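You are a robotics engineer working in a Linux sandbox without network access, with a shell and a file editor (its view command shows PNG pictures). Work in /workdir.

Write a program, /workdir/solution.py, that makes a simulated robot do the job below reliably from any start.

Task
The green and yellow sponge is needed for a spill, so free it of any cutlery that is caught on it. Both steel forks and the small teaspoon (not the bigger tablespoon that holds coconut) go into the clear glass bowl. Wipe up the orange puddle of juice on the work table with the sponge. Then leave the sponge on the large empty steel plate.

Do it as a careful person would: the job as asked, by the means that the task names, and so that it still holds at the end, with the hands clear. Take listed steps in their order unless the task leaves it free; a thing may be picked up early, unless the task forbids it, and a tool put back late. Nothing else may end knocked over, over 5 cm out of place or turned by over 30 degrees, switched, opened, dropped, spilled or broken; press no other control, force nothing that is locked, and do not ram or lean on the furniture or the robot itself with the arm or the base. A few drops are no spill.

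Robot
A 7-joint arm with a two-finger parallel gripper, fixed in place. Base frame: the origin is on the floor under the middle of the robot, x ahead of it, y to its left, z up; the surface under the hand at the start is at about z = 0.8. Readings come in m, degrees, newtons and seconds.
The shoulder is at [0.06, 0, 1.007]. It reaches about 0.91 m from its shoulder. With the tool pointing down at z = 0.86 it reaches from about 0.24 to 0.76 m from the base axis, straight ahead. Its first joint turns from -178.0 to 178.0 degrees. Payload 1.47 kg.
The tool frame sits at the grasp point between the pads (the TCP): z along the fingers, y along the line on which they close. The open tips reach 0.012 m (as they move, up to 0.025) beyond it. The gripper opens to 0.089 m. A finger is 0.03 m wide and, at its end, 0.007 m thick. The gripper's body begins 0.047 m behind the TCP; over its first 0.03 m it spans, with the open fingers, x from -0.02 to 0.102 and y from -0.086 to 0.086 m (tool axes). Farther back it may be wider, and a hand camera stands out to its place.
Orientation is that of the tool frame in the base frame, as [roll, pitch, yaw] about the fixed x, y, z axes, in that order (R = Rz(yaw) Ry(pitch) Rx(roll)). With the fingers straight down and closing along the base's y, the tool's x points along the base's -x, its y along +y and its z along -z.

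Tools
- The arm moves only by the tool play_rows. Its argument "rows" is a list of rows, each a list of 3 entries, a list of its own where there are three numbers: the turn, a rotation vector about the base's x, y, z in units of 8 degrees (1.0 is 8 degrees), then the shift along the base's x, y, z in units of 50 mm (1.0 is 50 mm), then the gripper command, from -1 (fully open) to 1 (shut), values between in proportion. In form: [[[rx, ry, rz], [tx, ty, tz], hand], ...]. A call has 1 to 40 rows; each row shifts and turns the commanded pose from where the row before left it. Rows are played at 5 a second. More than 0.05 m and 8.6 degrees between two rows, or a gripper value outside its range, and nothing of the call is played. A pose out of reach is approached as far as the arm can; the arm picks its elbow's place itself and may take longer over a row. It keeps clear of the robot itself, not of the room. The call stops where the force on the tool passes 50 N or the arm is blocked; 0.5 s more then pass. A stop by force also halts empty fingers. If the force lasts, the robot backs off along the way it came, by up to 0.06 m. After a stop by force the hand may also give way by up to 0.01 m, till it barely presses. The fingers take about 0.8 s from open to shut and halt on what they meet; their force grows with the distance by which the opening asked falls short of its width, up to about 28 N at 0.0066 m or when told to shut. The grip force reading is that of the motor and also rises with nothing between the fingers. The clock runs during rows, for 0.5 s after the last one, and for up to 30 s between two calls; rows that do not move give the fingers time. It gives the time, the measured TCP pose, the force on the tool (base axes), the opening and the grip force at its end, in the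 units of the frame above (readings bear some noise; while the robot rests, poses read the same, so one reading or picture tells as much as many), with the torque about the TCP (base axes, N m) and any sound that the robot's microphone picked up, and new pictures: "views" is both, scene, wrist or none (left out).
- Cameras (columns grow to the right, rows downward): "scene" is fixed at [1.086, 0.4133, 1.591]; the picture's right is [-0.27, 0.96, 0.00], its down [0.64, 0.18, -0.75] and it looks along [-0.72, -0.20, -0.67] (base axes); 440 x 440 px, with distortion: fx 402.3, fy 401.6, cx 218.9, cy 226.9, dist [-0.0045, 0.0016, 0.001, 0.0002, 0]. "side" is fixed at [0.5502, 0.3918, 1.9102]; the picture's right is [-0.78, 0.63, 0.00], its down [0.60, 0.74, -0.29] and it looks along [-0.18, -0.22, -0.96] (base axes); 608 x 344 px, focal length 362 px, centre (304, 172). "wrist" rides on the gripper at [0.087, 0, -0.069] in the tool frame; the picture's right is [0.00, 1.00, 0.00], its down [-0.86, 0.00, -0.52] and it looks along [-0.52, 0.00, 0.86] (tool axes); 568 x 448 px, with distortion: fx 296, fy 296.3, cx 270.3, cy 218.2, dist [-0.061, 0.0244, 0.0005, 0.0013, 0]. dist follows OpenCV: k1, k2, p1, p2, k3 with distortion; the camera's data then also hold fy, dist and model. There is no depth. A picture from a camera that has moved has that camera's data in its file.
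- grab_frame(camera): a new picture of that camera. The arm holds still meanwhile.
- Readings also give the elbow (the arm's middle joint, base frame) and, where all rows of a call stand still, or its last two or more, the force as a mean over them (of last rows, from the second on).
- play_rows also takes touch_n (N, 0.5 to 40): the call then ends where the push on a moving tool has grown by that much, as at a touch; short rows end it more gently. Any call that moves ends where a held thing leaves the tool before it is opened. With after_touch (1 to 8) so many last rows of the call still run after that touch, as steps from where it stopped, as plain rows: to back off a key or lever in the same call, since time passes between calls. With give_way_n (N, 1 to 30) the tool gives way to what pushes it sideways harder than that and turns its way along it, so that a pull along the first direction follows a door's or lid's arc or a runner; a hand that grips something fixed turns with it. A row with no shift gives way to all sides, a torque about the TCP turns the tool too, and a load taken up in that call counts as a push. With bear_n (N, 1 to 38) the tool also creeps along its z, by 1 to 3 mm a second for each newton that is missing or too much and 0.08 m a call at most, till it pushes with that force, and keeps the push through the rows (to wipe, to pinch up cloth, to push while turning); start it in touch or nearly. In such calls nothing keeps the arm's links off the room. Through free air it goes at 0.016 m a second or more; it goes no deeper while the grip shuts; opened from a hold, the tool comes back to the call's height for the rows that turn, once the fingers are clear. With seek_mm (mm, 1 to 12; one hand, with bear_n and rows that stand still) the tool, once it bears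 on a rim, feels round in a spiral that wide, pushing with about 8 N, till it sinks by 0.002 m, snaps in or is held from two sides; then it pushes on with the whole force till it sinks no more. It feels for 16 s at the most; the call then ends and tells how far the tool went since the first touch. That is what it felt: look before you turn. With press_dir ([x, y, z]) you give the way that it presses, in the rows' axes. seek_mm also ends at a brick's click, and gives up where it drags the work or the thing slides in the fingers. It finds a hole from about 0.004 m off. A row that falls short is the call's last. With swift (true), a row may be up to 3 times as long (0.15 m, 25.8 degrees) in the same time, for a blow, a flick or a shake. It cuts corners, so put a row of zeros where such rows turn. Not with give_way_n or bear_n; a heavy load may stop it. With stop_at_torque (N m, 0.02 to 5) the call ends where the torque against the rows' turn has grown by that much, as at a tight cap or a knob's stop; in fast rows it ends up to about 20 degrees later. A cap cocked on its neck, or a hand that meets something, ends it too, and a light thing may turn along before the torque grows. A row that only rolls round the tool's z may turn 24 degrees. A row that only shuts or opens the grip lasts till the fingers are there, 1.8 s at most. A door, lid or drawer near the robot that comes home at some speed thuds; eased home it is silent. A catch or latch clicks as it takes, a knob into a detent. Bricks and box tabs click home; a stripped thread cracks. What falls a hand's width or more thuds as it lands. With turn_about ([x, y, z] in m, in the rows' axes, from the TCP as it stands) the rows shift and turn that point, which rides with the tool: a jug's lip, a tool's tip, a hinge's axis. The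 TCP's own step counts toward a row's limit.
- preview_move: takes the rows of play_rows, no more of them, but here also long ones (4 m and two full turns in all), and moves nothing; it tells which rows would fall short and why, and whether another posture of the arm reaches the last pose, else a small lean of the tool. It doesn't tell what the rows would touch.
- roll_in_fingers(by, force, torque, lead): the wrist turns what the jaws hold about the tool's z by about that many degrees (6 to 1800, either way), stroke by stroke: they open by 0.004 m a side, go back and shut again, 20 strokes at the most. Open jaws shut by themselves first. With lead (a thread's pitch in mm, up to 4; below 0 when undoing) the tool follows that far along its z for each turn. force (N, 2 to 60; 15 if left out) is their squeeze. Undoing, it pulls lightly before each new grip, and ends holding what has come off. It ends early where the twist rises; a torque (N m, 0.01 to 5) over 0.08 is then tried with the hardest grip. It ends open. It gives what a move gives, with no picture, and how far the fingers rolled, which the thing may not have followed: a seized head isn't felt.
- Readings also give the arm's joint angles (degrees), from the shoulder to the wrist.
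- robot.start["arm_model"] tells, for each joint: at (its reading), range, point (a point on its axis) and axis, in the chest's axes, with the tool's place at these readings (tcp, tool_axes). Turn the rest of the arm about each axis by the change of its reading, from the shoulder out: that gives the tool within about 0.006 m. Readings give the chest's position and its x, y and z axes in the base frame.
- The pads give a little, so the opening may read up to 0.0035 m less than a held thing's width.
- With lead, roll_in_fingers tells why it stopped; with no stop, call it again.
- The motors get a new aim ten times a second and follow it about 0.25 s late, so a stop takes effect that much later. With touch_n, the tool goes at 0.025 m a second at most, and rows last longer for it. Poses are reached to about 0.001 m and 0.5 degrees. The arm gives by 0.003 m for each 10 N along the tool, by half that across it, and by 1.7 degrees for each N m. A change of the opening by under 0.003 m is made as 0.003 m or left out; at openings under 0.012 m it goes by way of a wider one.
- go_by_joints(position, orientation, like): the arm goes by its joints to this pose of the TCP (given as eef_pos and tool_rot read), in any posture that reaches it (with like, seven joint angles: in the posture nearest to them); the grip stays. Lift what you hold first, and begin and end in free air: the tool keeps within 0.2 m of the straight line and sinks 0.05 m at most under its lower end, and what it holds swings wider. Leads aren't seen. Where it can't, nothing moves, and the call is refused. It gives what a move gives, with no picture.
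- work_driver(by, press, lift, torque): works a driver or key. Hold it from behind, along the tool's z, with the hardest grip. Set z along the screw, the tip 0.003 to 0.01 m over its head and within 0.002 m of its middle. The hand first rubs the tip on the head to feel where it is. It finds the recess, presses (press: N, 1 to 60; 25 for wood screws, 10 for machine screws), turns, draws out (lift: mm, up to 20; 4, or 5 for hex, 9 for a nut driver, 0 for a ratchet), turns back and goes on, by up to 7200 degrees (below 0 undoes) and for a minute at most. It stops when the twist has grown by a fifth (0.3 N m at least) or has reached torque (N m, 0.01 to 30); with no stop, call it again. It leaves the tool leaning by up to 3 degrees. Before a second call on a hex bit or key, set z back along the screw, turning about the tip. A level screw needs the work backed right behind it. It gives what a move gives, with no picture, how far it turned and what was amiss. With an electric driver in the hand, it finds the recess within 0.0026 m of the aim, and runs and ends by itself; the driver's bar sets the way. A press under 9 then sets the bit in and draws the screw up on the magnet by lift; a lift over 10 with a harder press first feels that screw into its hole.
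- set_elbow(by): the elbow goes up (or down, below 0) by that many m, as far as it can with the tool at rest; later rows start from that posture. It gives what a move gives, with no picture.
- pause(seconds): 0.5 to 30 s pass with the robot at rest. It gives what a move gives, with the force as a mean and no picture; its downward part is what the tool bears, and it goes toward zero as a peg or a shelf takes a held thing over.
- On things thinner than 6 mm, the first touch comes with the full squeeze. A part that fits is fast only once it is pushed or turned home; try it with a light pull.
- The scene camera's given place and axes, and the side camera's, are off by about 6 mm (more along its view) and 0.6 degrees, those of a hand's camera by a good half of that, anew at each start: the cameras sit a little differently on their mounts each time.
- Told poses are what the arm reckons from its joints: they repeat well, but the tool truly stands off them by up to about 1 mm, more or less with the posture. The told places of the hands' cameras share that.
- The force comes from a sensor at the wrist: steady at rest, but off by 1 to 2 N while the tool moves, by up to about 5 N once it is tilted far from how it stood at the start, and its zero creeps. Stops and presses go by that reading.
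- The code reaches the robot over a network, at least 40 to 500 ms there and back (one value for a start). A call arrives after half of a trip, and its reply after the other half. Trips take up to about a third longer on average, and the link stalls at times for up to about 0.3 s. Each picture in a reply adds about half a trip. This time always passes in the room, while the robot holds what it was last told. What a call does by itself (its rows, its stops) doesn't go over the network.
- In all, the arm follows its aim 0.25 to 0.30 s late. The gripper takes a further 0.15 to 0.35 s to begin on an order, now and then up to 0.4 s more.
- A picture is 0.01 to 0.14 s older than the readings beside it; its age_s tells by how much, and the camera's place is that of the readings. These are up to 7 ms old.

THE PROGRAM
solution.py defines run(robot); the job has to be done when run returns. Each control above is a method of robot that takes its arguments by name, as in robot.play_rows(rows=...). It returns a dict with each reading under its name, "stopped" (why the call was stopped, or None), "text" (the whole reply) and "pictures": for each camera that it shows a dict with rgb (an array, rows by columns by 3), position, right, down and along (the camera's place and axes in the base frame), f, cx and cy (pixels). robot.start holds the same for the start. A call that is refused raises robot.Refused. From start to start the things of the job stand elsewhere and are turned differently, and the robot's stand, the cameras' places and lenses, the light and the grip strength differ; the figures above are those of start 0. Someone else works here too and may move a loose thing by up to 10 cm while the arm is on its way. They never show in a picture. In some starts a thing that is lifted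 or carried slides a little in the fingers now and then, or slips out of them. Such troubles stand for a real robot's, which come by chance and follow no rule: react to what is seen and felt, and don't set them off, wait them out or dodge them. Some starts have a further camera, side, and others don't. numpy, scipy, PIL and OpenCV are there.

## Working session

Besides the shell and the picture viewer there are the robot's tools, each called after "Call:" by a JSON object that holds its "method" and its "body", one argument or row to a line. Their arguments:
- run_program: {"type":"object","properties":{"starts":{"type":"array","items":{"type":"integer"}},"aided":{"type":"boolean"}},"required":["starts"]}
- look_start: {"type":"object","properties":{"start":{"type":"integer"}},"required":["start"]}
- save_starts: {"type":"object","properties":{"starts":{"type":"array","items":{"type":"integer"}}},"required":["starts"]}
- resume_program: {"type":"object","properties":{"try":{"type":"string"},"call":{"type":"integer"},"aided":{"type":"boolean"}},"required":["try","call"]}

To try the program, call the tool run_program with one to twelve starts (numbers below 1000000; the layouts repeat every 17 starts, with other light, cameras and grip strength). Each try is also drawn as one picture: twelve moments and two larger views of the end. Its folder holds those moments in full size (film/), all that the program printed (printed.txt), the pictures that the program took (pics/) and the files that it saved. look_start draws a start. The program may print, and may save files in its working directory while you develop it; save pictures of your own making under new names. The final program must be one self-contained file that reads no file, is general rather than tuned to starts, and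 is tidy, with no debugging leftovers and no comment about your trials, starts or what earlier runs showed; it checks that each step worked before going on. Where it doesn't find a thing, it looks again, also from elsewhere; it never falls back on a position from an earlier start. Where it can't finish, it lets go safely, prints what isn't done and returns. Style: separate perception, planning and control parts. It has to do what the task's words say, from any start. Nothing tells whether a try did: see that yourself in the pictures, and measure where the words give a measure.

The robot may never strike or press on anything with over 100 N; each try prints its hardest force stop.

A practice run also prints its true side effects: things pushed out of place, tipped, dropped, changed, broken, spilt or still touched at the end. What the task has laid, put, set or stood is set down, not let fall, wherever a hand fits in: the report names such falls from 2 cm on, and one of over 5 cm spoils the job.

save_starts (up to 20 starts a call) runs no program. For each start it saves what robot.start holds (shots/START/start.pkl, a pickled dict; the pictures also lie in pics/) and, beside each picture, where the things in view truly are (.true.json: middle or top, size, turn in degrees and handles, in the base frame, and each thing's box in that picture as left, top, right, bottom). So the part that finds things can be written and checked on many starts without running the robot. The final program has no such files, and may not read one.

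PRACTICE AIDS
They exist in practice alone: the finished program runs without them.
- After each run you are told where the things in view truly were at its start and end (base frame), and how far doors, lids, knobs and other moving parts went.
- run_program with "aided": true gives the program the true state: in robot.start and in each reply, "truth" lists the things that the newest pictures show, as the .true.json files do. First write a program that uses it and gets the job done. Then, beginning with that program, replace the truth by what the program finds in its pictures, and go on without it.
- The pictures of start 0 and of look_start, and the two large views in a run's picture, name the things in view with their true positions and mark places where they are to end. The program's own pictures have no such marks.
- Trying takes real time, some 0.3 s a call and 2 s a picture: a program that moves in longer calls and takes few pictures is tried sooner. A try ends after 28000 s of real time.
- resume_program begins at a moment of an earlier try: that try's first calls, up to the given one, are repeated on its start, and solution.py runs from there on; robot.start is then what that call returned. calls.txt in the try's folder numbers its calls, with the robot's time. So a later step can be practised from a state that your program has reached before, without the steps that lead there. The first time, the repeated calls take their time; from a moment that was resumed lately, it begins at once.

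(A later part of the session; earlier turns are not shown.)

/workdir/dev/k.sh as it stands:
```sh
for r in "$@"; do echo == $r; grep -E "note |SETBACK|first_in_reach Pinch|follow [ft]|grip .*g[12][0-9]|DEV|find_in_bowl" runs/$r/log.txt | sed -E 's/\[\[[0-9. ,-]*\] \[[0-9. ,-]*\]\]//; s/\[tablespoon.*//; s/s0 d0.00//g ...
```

View /workdir/dev/g.png

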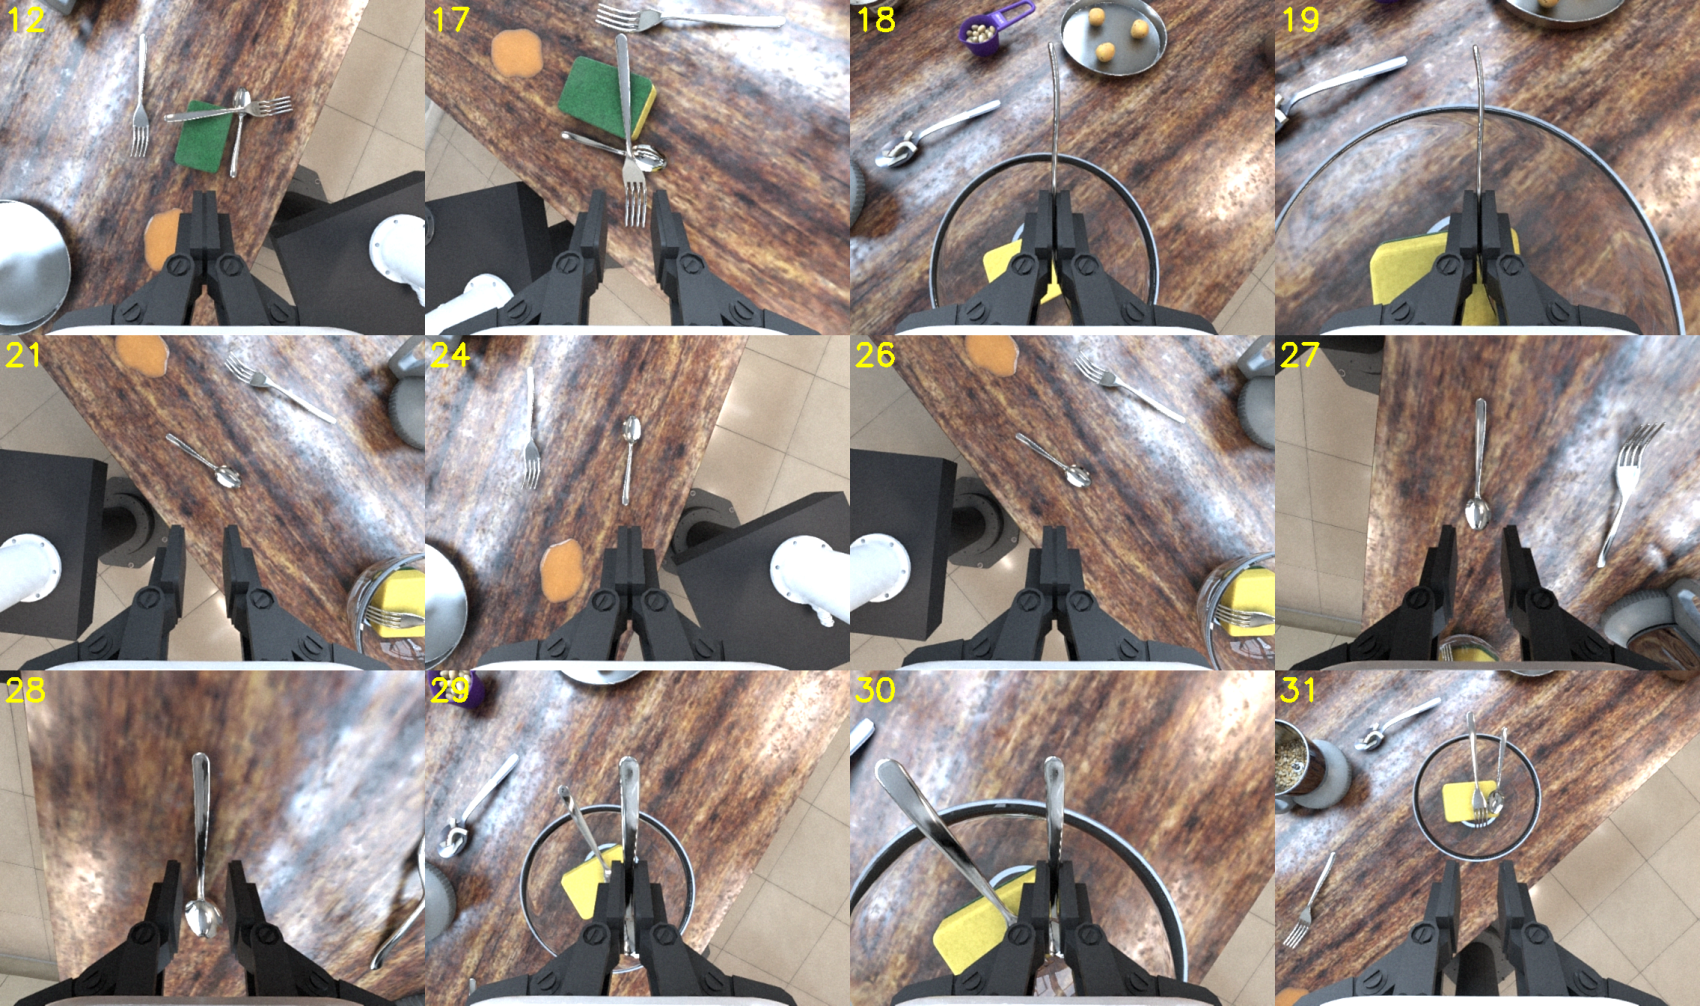

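```bash
cd /workdir; bash dev/k.sh 034_start41011 034_start41012 034_start41013 034_start41014 | grep -v "follow " | cut -c1-170; sed -n '/^ 4[6-9][0-9]\./,/^ 528/p' runs/034_start41011/log.txt | cut -c1-330 | head -24
```

```text
== 034_start41011
  30.3 note   [fork(0.64 [0.393, -0.024, 0.828] -89) fork(0.63 [0.562, 0.074, 0.8] -160) teaspoon(0.62 [0.356, -0.027, 0.828] -88)] 
  67.8 first_in_reach Pinch(along=-0.003, turn=180, pitch=0, roll=0) 
  89.8 grip  Pose([0.393, -0.018, 0.858] h91 p-0 r0) w0.0084 g21.2
  97.1 DEV SLIP Pose([0.396, -0.02, 0.893] h95 p12 r-0)
  98.0 SETBACK what the hand held has slipped out Pose([0.396, -0.02, 0.893] h95 p12 r-0) w0.0000 g16.4
 116.7 note   [fork(0.63 [0.562, 0.074, 0.8] -160) fork(0.77 [0.421, -0.023, 0.8] -88) teaspoon(0.86 [0.356, -0.027, 0.828] -92)] 
 148.1 first_in_reach Pinch(along=-0.003, turn=180, pitch=0, roll=0) 
 168.9 grip  Pose([0.356, -0.026, 0.858] h91 p-0 r0) w0.0068 g20.2
 175.8 DEV SLIP Pose([0.335, -0.01, 0.907] h87 p-12 r0)
 176.8 SETBACK what the hand held has slipped out Pose([0.335, -0.01, 0.907] h87 p-12 r0) w0.0000 g16.7
 196.6 note   [fork(0.63 [0.562, 0.074, 0.8] -160) teaspoon(0.87 [0.305, -0.008, 0.8] -118) fork(0.71 [0.415, -0.023, 0.8] -83)s14 d0.08] 
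 235.4 first_in_reach Pinch(along=-0.03, turn=180, pitch=0, roll=0) 
 257.4 grip  Pose([0.417, 0.01, 0.851] h92 p-0 r0) w0.0000 g17.0
 258.9 SETBACK the fingers missed the fork Pose([0.417, 0.01, 0.851] h92 p-0 r0) w0.0168 g0.1
 277.5 note   [fork(0.63 [0.562, 0.074, 0.8] -160) teaspoon(0.84 [0.303, -0.008, 0.8] -118) fork(0.76 [0.419, -0.025, 0.8] -87)s8 d0.08] 
 317.5 grip  Pose([0.43, -0.021, 1.037] h-3 p31 r-0) w0.0000 g16.9
 335.7 SETBACK room had to be made for taking the fork Pose([0.383, -0.019, 0.843] h-87 p-0 r0) w0.0000 g17.0
 347.9 note   [fork(0.63 [0.562, 0.074, 0.8] -160) fork(0.77 [0.419, -0.023, 0.8] -87)s11 d0.08 teaspoon(0.75 [0.294, -0.003, 0.8] -110)] 
 377.7 first_in_reach Pinch(along=-0.016, turn=180, pitch=0, roll=0) 
 402.2 grip  Pose([0.419, -0.004, 0.826] h92 p0 r0) w0.0092 g20.7
 458.0 find_in_bowl fork(0.33 [0.445, -0.402, 0.852] -153)s21 d0.00 
 493.7 SETBACK the arm fell short of a pose Pose([-0.043, -0.009, 1.035] h-355 p31 r0) w0.0220 g0.0
 498.2 SETBACK the arm finds no way to a pose Pose([-0.389, -0.039, 1.12] h-175 p-0 r-0) w0.0220 g0.1
 509.0 SETBACK the arm finds no way to a pose Pose([0.509, -0.028, 1.12] h-4 p0 r-0) w0.0220 g0.1
 511.6 grip  Pose([0.509, -0.028, 1.12] h-4 p0 r0) w0.0000 g15.3
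 528.3 SETBACK room had to be made for taking the teaspoon Pose([0.319, -0.014, 0.843] h70 p-0 r-0) w0.0000 g16.2
 547.5 note   [fork(0.63 [0.562, 0.074, 0.8] -160) teaspoon(0.79 [0.295, -0.004, 0.8] -108)] 
 565.5 first_in_reach Pinch(along=-0.003, turn=180, pitch=0, roll=0) 
 587.4 grip  Pose([0.295, -0.001, 0.827] h71 p-0 r-0) w0.0068 g20.1
 614.2 find_in_bowl teaspoon(0.60 [0.401, -0.428, 0.826] 120)s22 d0.00 
== 034_start41012
  28.2 note   [fork(0.60 [0.694, -0.027, 0.8] 160) fork(0.51 [0.393, -0.024, 0.828] -90) teaspoon(0.56 [0.354, -0.027, 0.828] -90)] 
  64.8 first_in_reach Pinch(along=-0.003, turn=180, pitch=0, roll=0) 
  88.7 grip  Pose([0.393, -0.018, 0.858] h91 p0 r0) w0.0084 g28.2
  96.9 DEV SLIP Pose([0.405, -0.016, 0.913] h130 p-3 r0)
  97.9 SETBACK what the hand held has slipped out Pose([0.405, -0.016, 0.913] h130 p-3 r0) w0.0000 g22.5
 117.7 note   [fork(0.60 [0.694, -0.027, 0.8] 160) fork(0.75 [0.414, -0.022, 0.8] -54)s18 d0.08 teaspoon(0.63 [0.356, -0.029, 0.828] -90)] 
 155.2 first_in_reach Pinch(along=-0.045, turn=180, pitch=0, roll=17) 
 181.4 grip  Pose([0.391, 0.02, 0.855] h125 p-0 r17) w0.0104 g28.0
 207.3 find_in_bowl None 
 234.4 find_in_bowl None 
 234.4 find_in_bowl fork(0.31 [0.352, -0.339, 0.852] 141)s21 d0.00 
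 264.8 first_in_reach Pinch(along=-0.003, turn=180, pitch=0, roll=0) 
 286.7 grip  Pose([0.354, -0.029, 0.858] h92 p0 r-0) w0.0068 g27.6
 294.9 DEV SLIP Pose([0.339, -0.047, 0.897] h45 p8 r-0)
 295.9 SETBACK what the hand held has slipped out Pose([0.339, -0.047, 0.897] h45 p8 r-0) w0.0000 g22.5
 315.1 note   [fork(0.60 [0.694, -0.027, 0.8] 160) teaspoon(0.92 [0.345, -0.037, 0.8] -141)s28 d0.08] 
 341.4 first_in_reach Pinch(along=-0.03, turn=180, pitch=0, roll=0) 
 366.0 grip  Pose([0.37, -0.017, 0.858] h39 p0 r0) w0.0084 g27.6
 373.3 DEV SLIP Pose([0.391, 0.004, 0.896] h29 p-14 r-0)
 374.4 SETBACK what the hand held has slipped out Pose([0.391, 0.004, 0.896] h29 p-14 r-0) w0.0000 g22.3
 391.5 note   [fork(0.60 [0.694, -0.027, 0.8] 160) teaspoon(0.92 [0.322, -0.006, 0.8] -168)s20 d0.08] 
 416.1 first_in_reach Pinch(along=-0.003, turn=180, pitch=0, roll=0) 
 447.5 SETBACK what the hand held has slipped out Pose([0.354, -0.259, 0.99] h-116 p-0 r0) w0.0000 g18.2
 459.0 note   [fork(0.60 [0.694, -0.027, 0.8] 160) teaspoon(0.83 [0.387, -0.121, 0.8] -86)s16 d0.08] 
 476.0 first_in_reach Pinch(along=-0.016, turn=180, pitch=0, roll=0) 
 502.9 grip  Pose([0.385, -0.103, 0.826] h94 p-0 r0) w0.0072 g27.9
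 530.3 find_in_bowl teaspoon(0.67 [0.319, -0.281, 0.826] -123)s22 d0.00 
== 034_start41013
  27.8 note   [fork(0.65 [0.471, -0.157, 0.8] 126) teaspoon(0.73 [0.355, 0.024, 0.828] -88) fork(0.51 [0.394, 0.027, 0.828] -90)] 
  65.4 first_in_reach Pinch(along=-0.003, turn=180, pitch=0, roll=0) 
  86.9 grip  Pose([0.391, 0.031, 0.858] h90 p0 r-0) w0.0085 g21.1
  94.4 DEV SLIP Pose([0.388, 0.06, 0.901] h118 p13 r-0)
  95.2 SETBACK what the hand held has slipped out Pose([0.388, 0.06, 0.901] h118 p13 r-0) w0.0000 g15.7
 114.7 note   [fork(0.65 [0.471, -0.157, 0.8] 126) teaspoon(0.81 [0.356, 0.023, 0.828] -89) fork(0.72 [0.397, 0.066, 0.8] -48)s18 d0.08] 
 153.2 first_in_reach Pinch(along=-0.045, turn=180, pitch=-22, roll=9) 
 181.5 grip  Pose([0.362, 0.098, 0.847] h134 p-22 r9) w0.0100 g20.6
 213.6 find_in_bowl fork(0.31 [0.317, -0.442, 0.852] 138)s30 d0.00 
 234.1 SETBACK the teaspoon is not where it was Pose([0.314, -0.066, 1.036] h64 p31 r0) w0.0220 g0.1
 250.2 note   [fork(0.65 [0.471, -0.157, 0.8] 126) teaspoon(0.88 [0.324, 0.035, 0.8] -126)s18 d0.08] 
 276.7 first_in_reach Pinch(along=-0.003, turn=180, pitch=0, roll=0) 
 296.5 grip  Pose([0.325, 0.041, 0.852] h52 p-0 r-0) w0.0000 g17.1
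 297.9 SETBACK the fingers missed the teaspoon Pose([0.325, 0.041, 0.852] h53 p-0 r-0) w0.0168 g0.0
 316.7 note   [fork(0.65 [0.471, -0.157, 0.8] 126) teaspoon(0.92 [0.321, 0.038, 0.8] -119)s18 d0.08] 
 337.6 first_in_reach Pinch(along=-0.003, turn=180, pitch=12, roll=0) 
 357.7 grip  Pose([0.32, 0.038, 0.851] h60 p12 r-0) w0.0000 g17.4
 359.4 SETBACK the fingers missed the teaspoon Pose([0.32, 0.038, 0.851] h60 p12 r-0) w0.0168 g0.1
 378.3 note   [fork(0.65 [0.471, -0.157, 0.8] 126) teaspoon(0.90 [0.327, 0.043, 0.8] -108)] 
 401.9 grip  Pose([0.363, 0.026, 1.036] h5 p31 r0) w0.0000 g17.1
 418.0 SETBACK room had to be made for taking the teaspoon Pose([0.357, 0.032, 0.843] h71 p-0 r0) w0.0000 g17.6
 437.2 note   [fork(0.65 [0.471, -0.157, 0.8] 126) teaspoon(0.92 [0.326, 0.042, 0.8] -107)] 
 449.5 first_in_reach Pinch(along=-0.003, turn=180, pitch=0, roll=0) 
 470.3 grip  Pose([0.326, 0.042, 0.826] h73 p-0 r-0) w0.0068 g20.4
 501.3 find_in_bowl teaspoon(0.71 [0.274, -0.414, 0.826] 54)s13 d0.00 
== 034_start41014
  27.4 note   [fork(0.66 [0.511, -0.017, 0.8] -114) fork(0.64 [0.394, -0.024, 0.828] -90) teaspoon(0.66 [0.356, -0.029, 0.828] -88)] 
  64.0 first_in_reach Pinch(along=-0.003, turn=180, pitch=0, roll=0) 
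  87.4 grip  Pose([0.393, -0.019, 0.857] h91 p-0 r0) w0.0083 g24.1
  95.3 DEV SLIP Pose([0.387, -0.044, 0.917] h113 p-10 r0)
  96.3 SETBACK what the hand held has slipped out Pose([0.387, -0.044, 0.917] h113 p-10 r0) w0.0000 g18.7
 116.7 note   [fork(0.71 [0.509, -0.019, 0.8] -114) teaspoon(0.81 [0.358, -0.027, 0.828] -90) fork(0.68 [0.398, -0.062, 0.8] -70)s25 d0.08] 
 156.3 first_in_reach Pinch(along=-0.045, turn=180, pitch=0, roll=0) 
 183.5 grip  Pose([0.381, -0.017, 0.858] h110 p0 r0) w0.0104 g24.1
 211.2 find_in_bowl fork(0.41 [0.318, -0.319, 0.852] 114)s21 d0.00 
 229.1 first_in_reach Pinch(along=-0.003, turn=180, pitch=0, roll=0) 
 251.9 grip  Pose([0.357, -0.029, 0.858] h92 p0 r0) w0.0068 g23.5
 259.4 DEV SLIP Pose([0.37, -0.046, 0.899] h107 p3 r-0)
 260.4 SETBACK what the hand held has slipped out Pose([0.37, -0.046, 0.899] h107 p3 r-0) w0.0000 g19.1
 281.9 note   [teaspoon(0.93 [0.373, -0.07, 0.8] -80)s20 d0.08 fork(0.67 [0.509, -0.019, 0.8] -114)] 
 321.1 first_in_reach Pinch(along=-0.03, turn=180, pitch=0, roll=0) 
 345.1 grip  Pose([0.367, -0.04, 0.857] h101 p-0 r0) w0.0083 g23.6
 403.9 SETBACK the teaspoon does not go down into the bowl Pose([0.268, -0.252, 0.873] h111 p-11 r-0) w0.0083 g23.5
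 440.6 note   [teaspoon(0.85 [0.374, -0.069, 0.8] -80)s20 d0.08 fork(0.64 [0.509, -0.019, 0.8] -114)] 
 474.5 first_in_reach Pinch(along=-0.03, turn=180, pitch=0, roll=0) 
 497.4 grip  Pose([0.367, -0.039, 0.858] h100 p-0 r0) w0.0083 g23.4
 504.8 DEV SLIP Pose([0.397, -0.038, 0.897] h100 p-14 r-0)
 505.8 SETBACK what the hand held has slipped out Pose([0.397, -0.038, 0.897] h100 p-14 r-0) w0.0000 g19.4
 525.1 note   [fork(0.75 [0.51, -0.017, 0.8] -114)] 
 548.7 first_in_reach Pinch(along=-0.003, turn=180, pitch=0, roll=0) 
 574.2 grip  Pose([0.51, -0.014, 0.826] h66 p0 r-0) w0.0081 g24.0
 598.5 find_in_bowl fork(0.62 [0.328, -0.242, 0.852] -154)s26 d0.13 
 626.7 note   [teaspoon(0.54 [0.412, -0.05, 0.8] -96)] 
 654.1 grip  Pose([0.421, -0.046, 1.037] h-7 p31 r-0) w0.0000 g19.5
 672.8 SETBACK room had to be made for taking the teaspoon Pose([0.383, -0.025, 0.843] h-94 p-0 r0) w0.0000 g19.5
 685.9 note   [teaspoon(0.68 [0.409, -0.052, 0.8] -92)] 
 702.7 first_in_reach Pinch(along=-0.003, turn=180, pitch=0, roll=0) 
 726.4 grip  Pose([0.41, -0.05, 0.826] h86 p-0 r0) w0.0068 g23.1
 730.8 SETBACK what the hand held has slipped out Pose([0.414, -0.068, 0.938] h74 p-0 r-0) w0.0000 g19.3
 748.2 note   [teaspoon(0.79 [0.398, 0.018, 0.8] -108)] 
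 776.8 grip  Pose([0.407, 0.004, 1.036] h1 p31 r-0) w0.0000 g19.8
 793.2 SETBACK room had to be made for taking the teaspoon Pose([0.353, -0.026, 0.844] h74 p0 r0) w0.0000 g19.0
 812.5 note   [teaspoon(0.78 [0.398, 0.016, 0.8] -108)] 
 829.8 first_in_reach Pinch(along=-0.003, turn=180, pitch=0, roll=0) 
 854.6 grip  Pose([0.399, 0.017, 0.826] h75 p-0 r-0) w0.0068 g23.7
 881.6 find_in_bowl teaspoon(0.60 [0.323, -0.288, 0.826] 159)s13 d0.00 
 475.6    pic 41 pickup 
 493.7 SETBACK the arm fell short of a pose Pose([-0.043, -0.009, 1.035] h-355 p31 r0) F[-0.4, 0.4, 0.0] w0.0220 g0.0
 493.7    GLIDE FAILED Pose([-0.043, -0.009, 1.035] h-355 p31 r0) -> Pose([0.011, -0.004, 1.036] h-355 p31 r0) [-45.7, 60.1, -148.3, 142.9, 8.7, 118.6, 142.9]
 493.7 REFUSED it found no way there; nothing moved {'position': [0.011352833649909772, -0.003923695423626413, 1.0360471437343797], 'orientation': [180.0, -31.000000000000007, 4.611277521485697], 'like': [-175.38872247851432, -30, 0, 120, 0, 60, np.float64(179.99999999999997)]}
 493.7 take_posture False [-45.7, 60.1, -148.3, 142.9, 8.7, 118.6, 142.9]
 498.2 take_posture True [-169.6, -4.4, -5.1, 96.6, -0.6, 87.9, 0.4]
 498.2 REFUSED it found no way there; nothing moved {'position': [0.011352833649909772, -0.003923695423626413, 1.0360471437343797], 'orientation': [180.0, -31.000000000000007, 4.611277521485697], 'like': [-175.38872247851432, -30, 0, 120, 0, 60, np.float64(179.99999999999997)]}
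 498.2 take_posture False [-169.6, -4.4, -5.1, 96.6, -0.6, 87.9, 0.4]
 498.2 SETBACK the arm finds no way to a pose Pose([-0.389, -0.039, 1.12] h-175 p-0 r-0) F[0.2, 0.9, 0.1] w0.0220 g0.1
 498.2    pic 42 pickup 
 505.8    GLIDE FAILED Pose([0.364, -0.019, 1.036] h-3 p31 r0) -> Pose([0.363, -0.02, 1.036] h-4 p31 r0) [-67.0, -84.9, 34.0, 156.7, 58.8, 83.8, -48.6]
 505.8 REFUSED it found no way there; nothing moved {'position': [0.3632970588617438, -0.019968488582952817, 1.0360471437343797], 'orientation': [180.0, -31.000000000000007, -3.7668063910311567], 'like': [-3.7668063910311567, -30, 0, 120, 0, 60, np.float64(0.0)]}
 505.8 take_posture False [-67.0, -84.9, 34.0, 156.7, 58.8, 83.8, -48.6]
 509.0 take_posture True [-4.8, -4.7, 1.3, 97.0, 0.0, 87.6, 0.0]
 509.0 REFUSED it found no way there; nothing moved {'position': [0.3632970588617438, -0.019968488582952817, 1.0360471437343797], 'orientation': [180.0, -31.000000000000007, -3.7668063910311567], 'like': [-3.7668063910311567, -30, 0, 120, 0, 60, np.float64(0.0)]}
 509.0 take_posture False [-4.8, -4.7, 1.3, 97.0, 0.0, 87.6, 0.0]
 509.0 SETBACK the arm finds no way to a pose Pose([0.509, -0.028, 1.12] h-4 p0 r-0) F[-0.1, 0.7, 0.3] w0.0220 g0.1
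 509.0    pic 43 pickup 
 511.6 grip  Pose([0.509, -0.028, 1.12] h-4 p0 r0) F[-0.2, 0.4, 0.1] w0.0000 g15.3
 521.9 feel_down False Pose([0.285, -0.001, 0.858] h70 p-0 r0) F[-0.1, 0.7, -0.1] w0.0000 g16.2 goal z 0.858
 525.6 feel_down False Pose([0.285, -0.001, 0.843] h70 p0 r-0) F[-0.3, 0.7, 0.0] w0.0000 g16.3 goal z 0.843
 528.3 SETBACK room had to be made for taking the teaspoon Pose([0.319, -0.014, 0.843] h70 p-0 r-0) F[-0.5, 0.7, 0.4] w0.0000 g16.2
```

```bash
cd /workdir && ls src dev | head -120 && wc -l src/*.py && cat dev/build.sh && cat dev/ed.py
```

```text
dev:
aided.py
base.py
build.sh
by.pk
cam.py
ed.py
exp1.py
exp2.py
exp3.py
exp4.py
exp5.py
exp6.py
f.sh
final_v1.py
final_v2.py
fitprof.py
fp0.pk
fp0.txt
fp1.pk
fp1.txt
g.png
grid.py
hooks.py
ident.pk
ident2.pk
inbowl_now.pk
inbowl_steep.pk
k.sh
lib.py
m0.png
m1.png
m2.png
m3.png
m4.png
m5.png
mont.py
moved.py
now.err
now.out
one.py
onside.py
pivot.pk
slip.py
slip2.py
sol_eval.py
src_v2
src_v3
steep.err
steep.out
t1.py
t10.py
t11.py
t12.py
t13.py
t14.py
t15.py
t16.py
t17.py
t18.py
t19.py
t2.py
t20.py
t21.py
t22.py
t23.py
t24.py
t25.py
t26.py
t26b.py
t27.py
t28.py
t29.py
t3.py
t30.py
t31.py
t32.py
t33.py
t34.py
t35.py
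t36.py
t37.py
t38.py
t39.py
t4.py
t40.py
t41.py
t42.py
t43.py
t44.py
t45.py
t46.py
t47.py
t48.py
t49.py
t5.py
t50.py
t51.py
t52.py
t53.py
t54.py
t55.py
t56.py
t57.py
t58.py
t6.py
t60.py
t61.py
t62.py
t63.py
t64.py
t65.py
t66.py
t67.py
t68.py
t69.py
t7.py
t70.py
t8.py
t9.py
  124 src/a1_head.py
  159 src/a2_models.py
  200 src/b_view.py
  219 src/c_edges.py
   98 src/d_colour.py
  190 src/e_terrain.py
  285 src/f_plan.py
  163 src/g_control.py
  402 src/h_job.py
 1840 total
#!/bin/bash
cd /workdir; cat src/*.py > solution.py
for f in "$@"; do cat dev/$f.py >> solution.py; done
python3 -m pyflakes solution.py 2>/dev/null; python3 -c "exec(open('solution.py').read())"; wc -l solution.py
def sub(f,a,b):
    f='/workdir/src/'+f+'.py' if '/' not in f else f
    s=open(f).read(); assert s.count(a)==1,(f,a,s.count(a)); open(f,'w').write(s.replace(a,b))
def cut(f,a,b,new):
    f='/workdir/src/'+f+'.py' if '/' not in f else f
    s=open(f).read(); assert s.count(a)==1,(f,a,s.count(a)); i=s.index(a); j=s.index(b,i+1); open(f,'w').write(s[:i]+new+s[j:])
```

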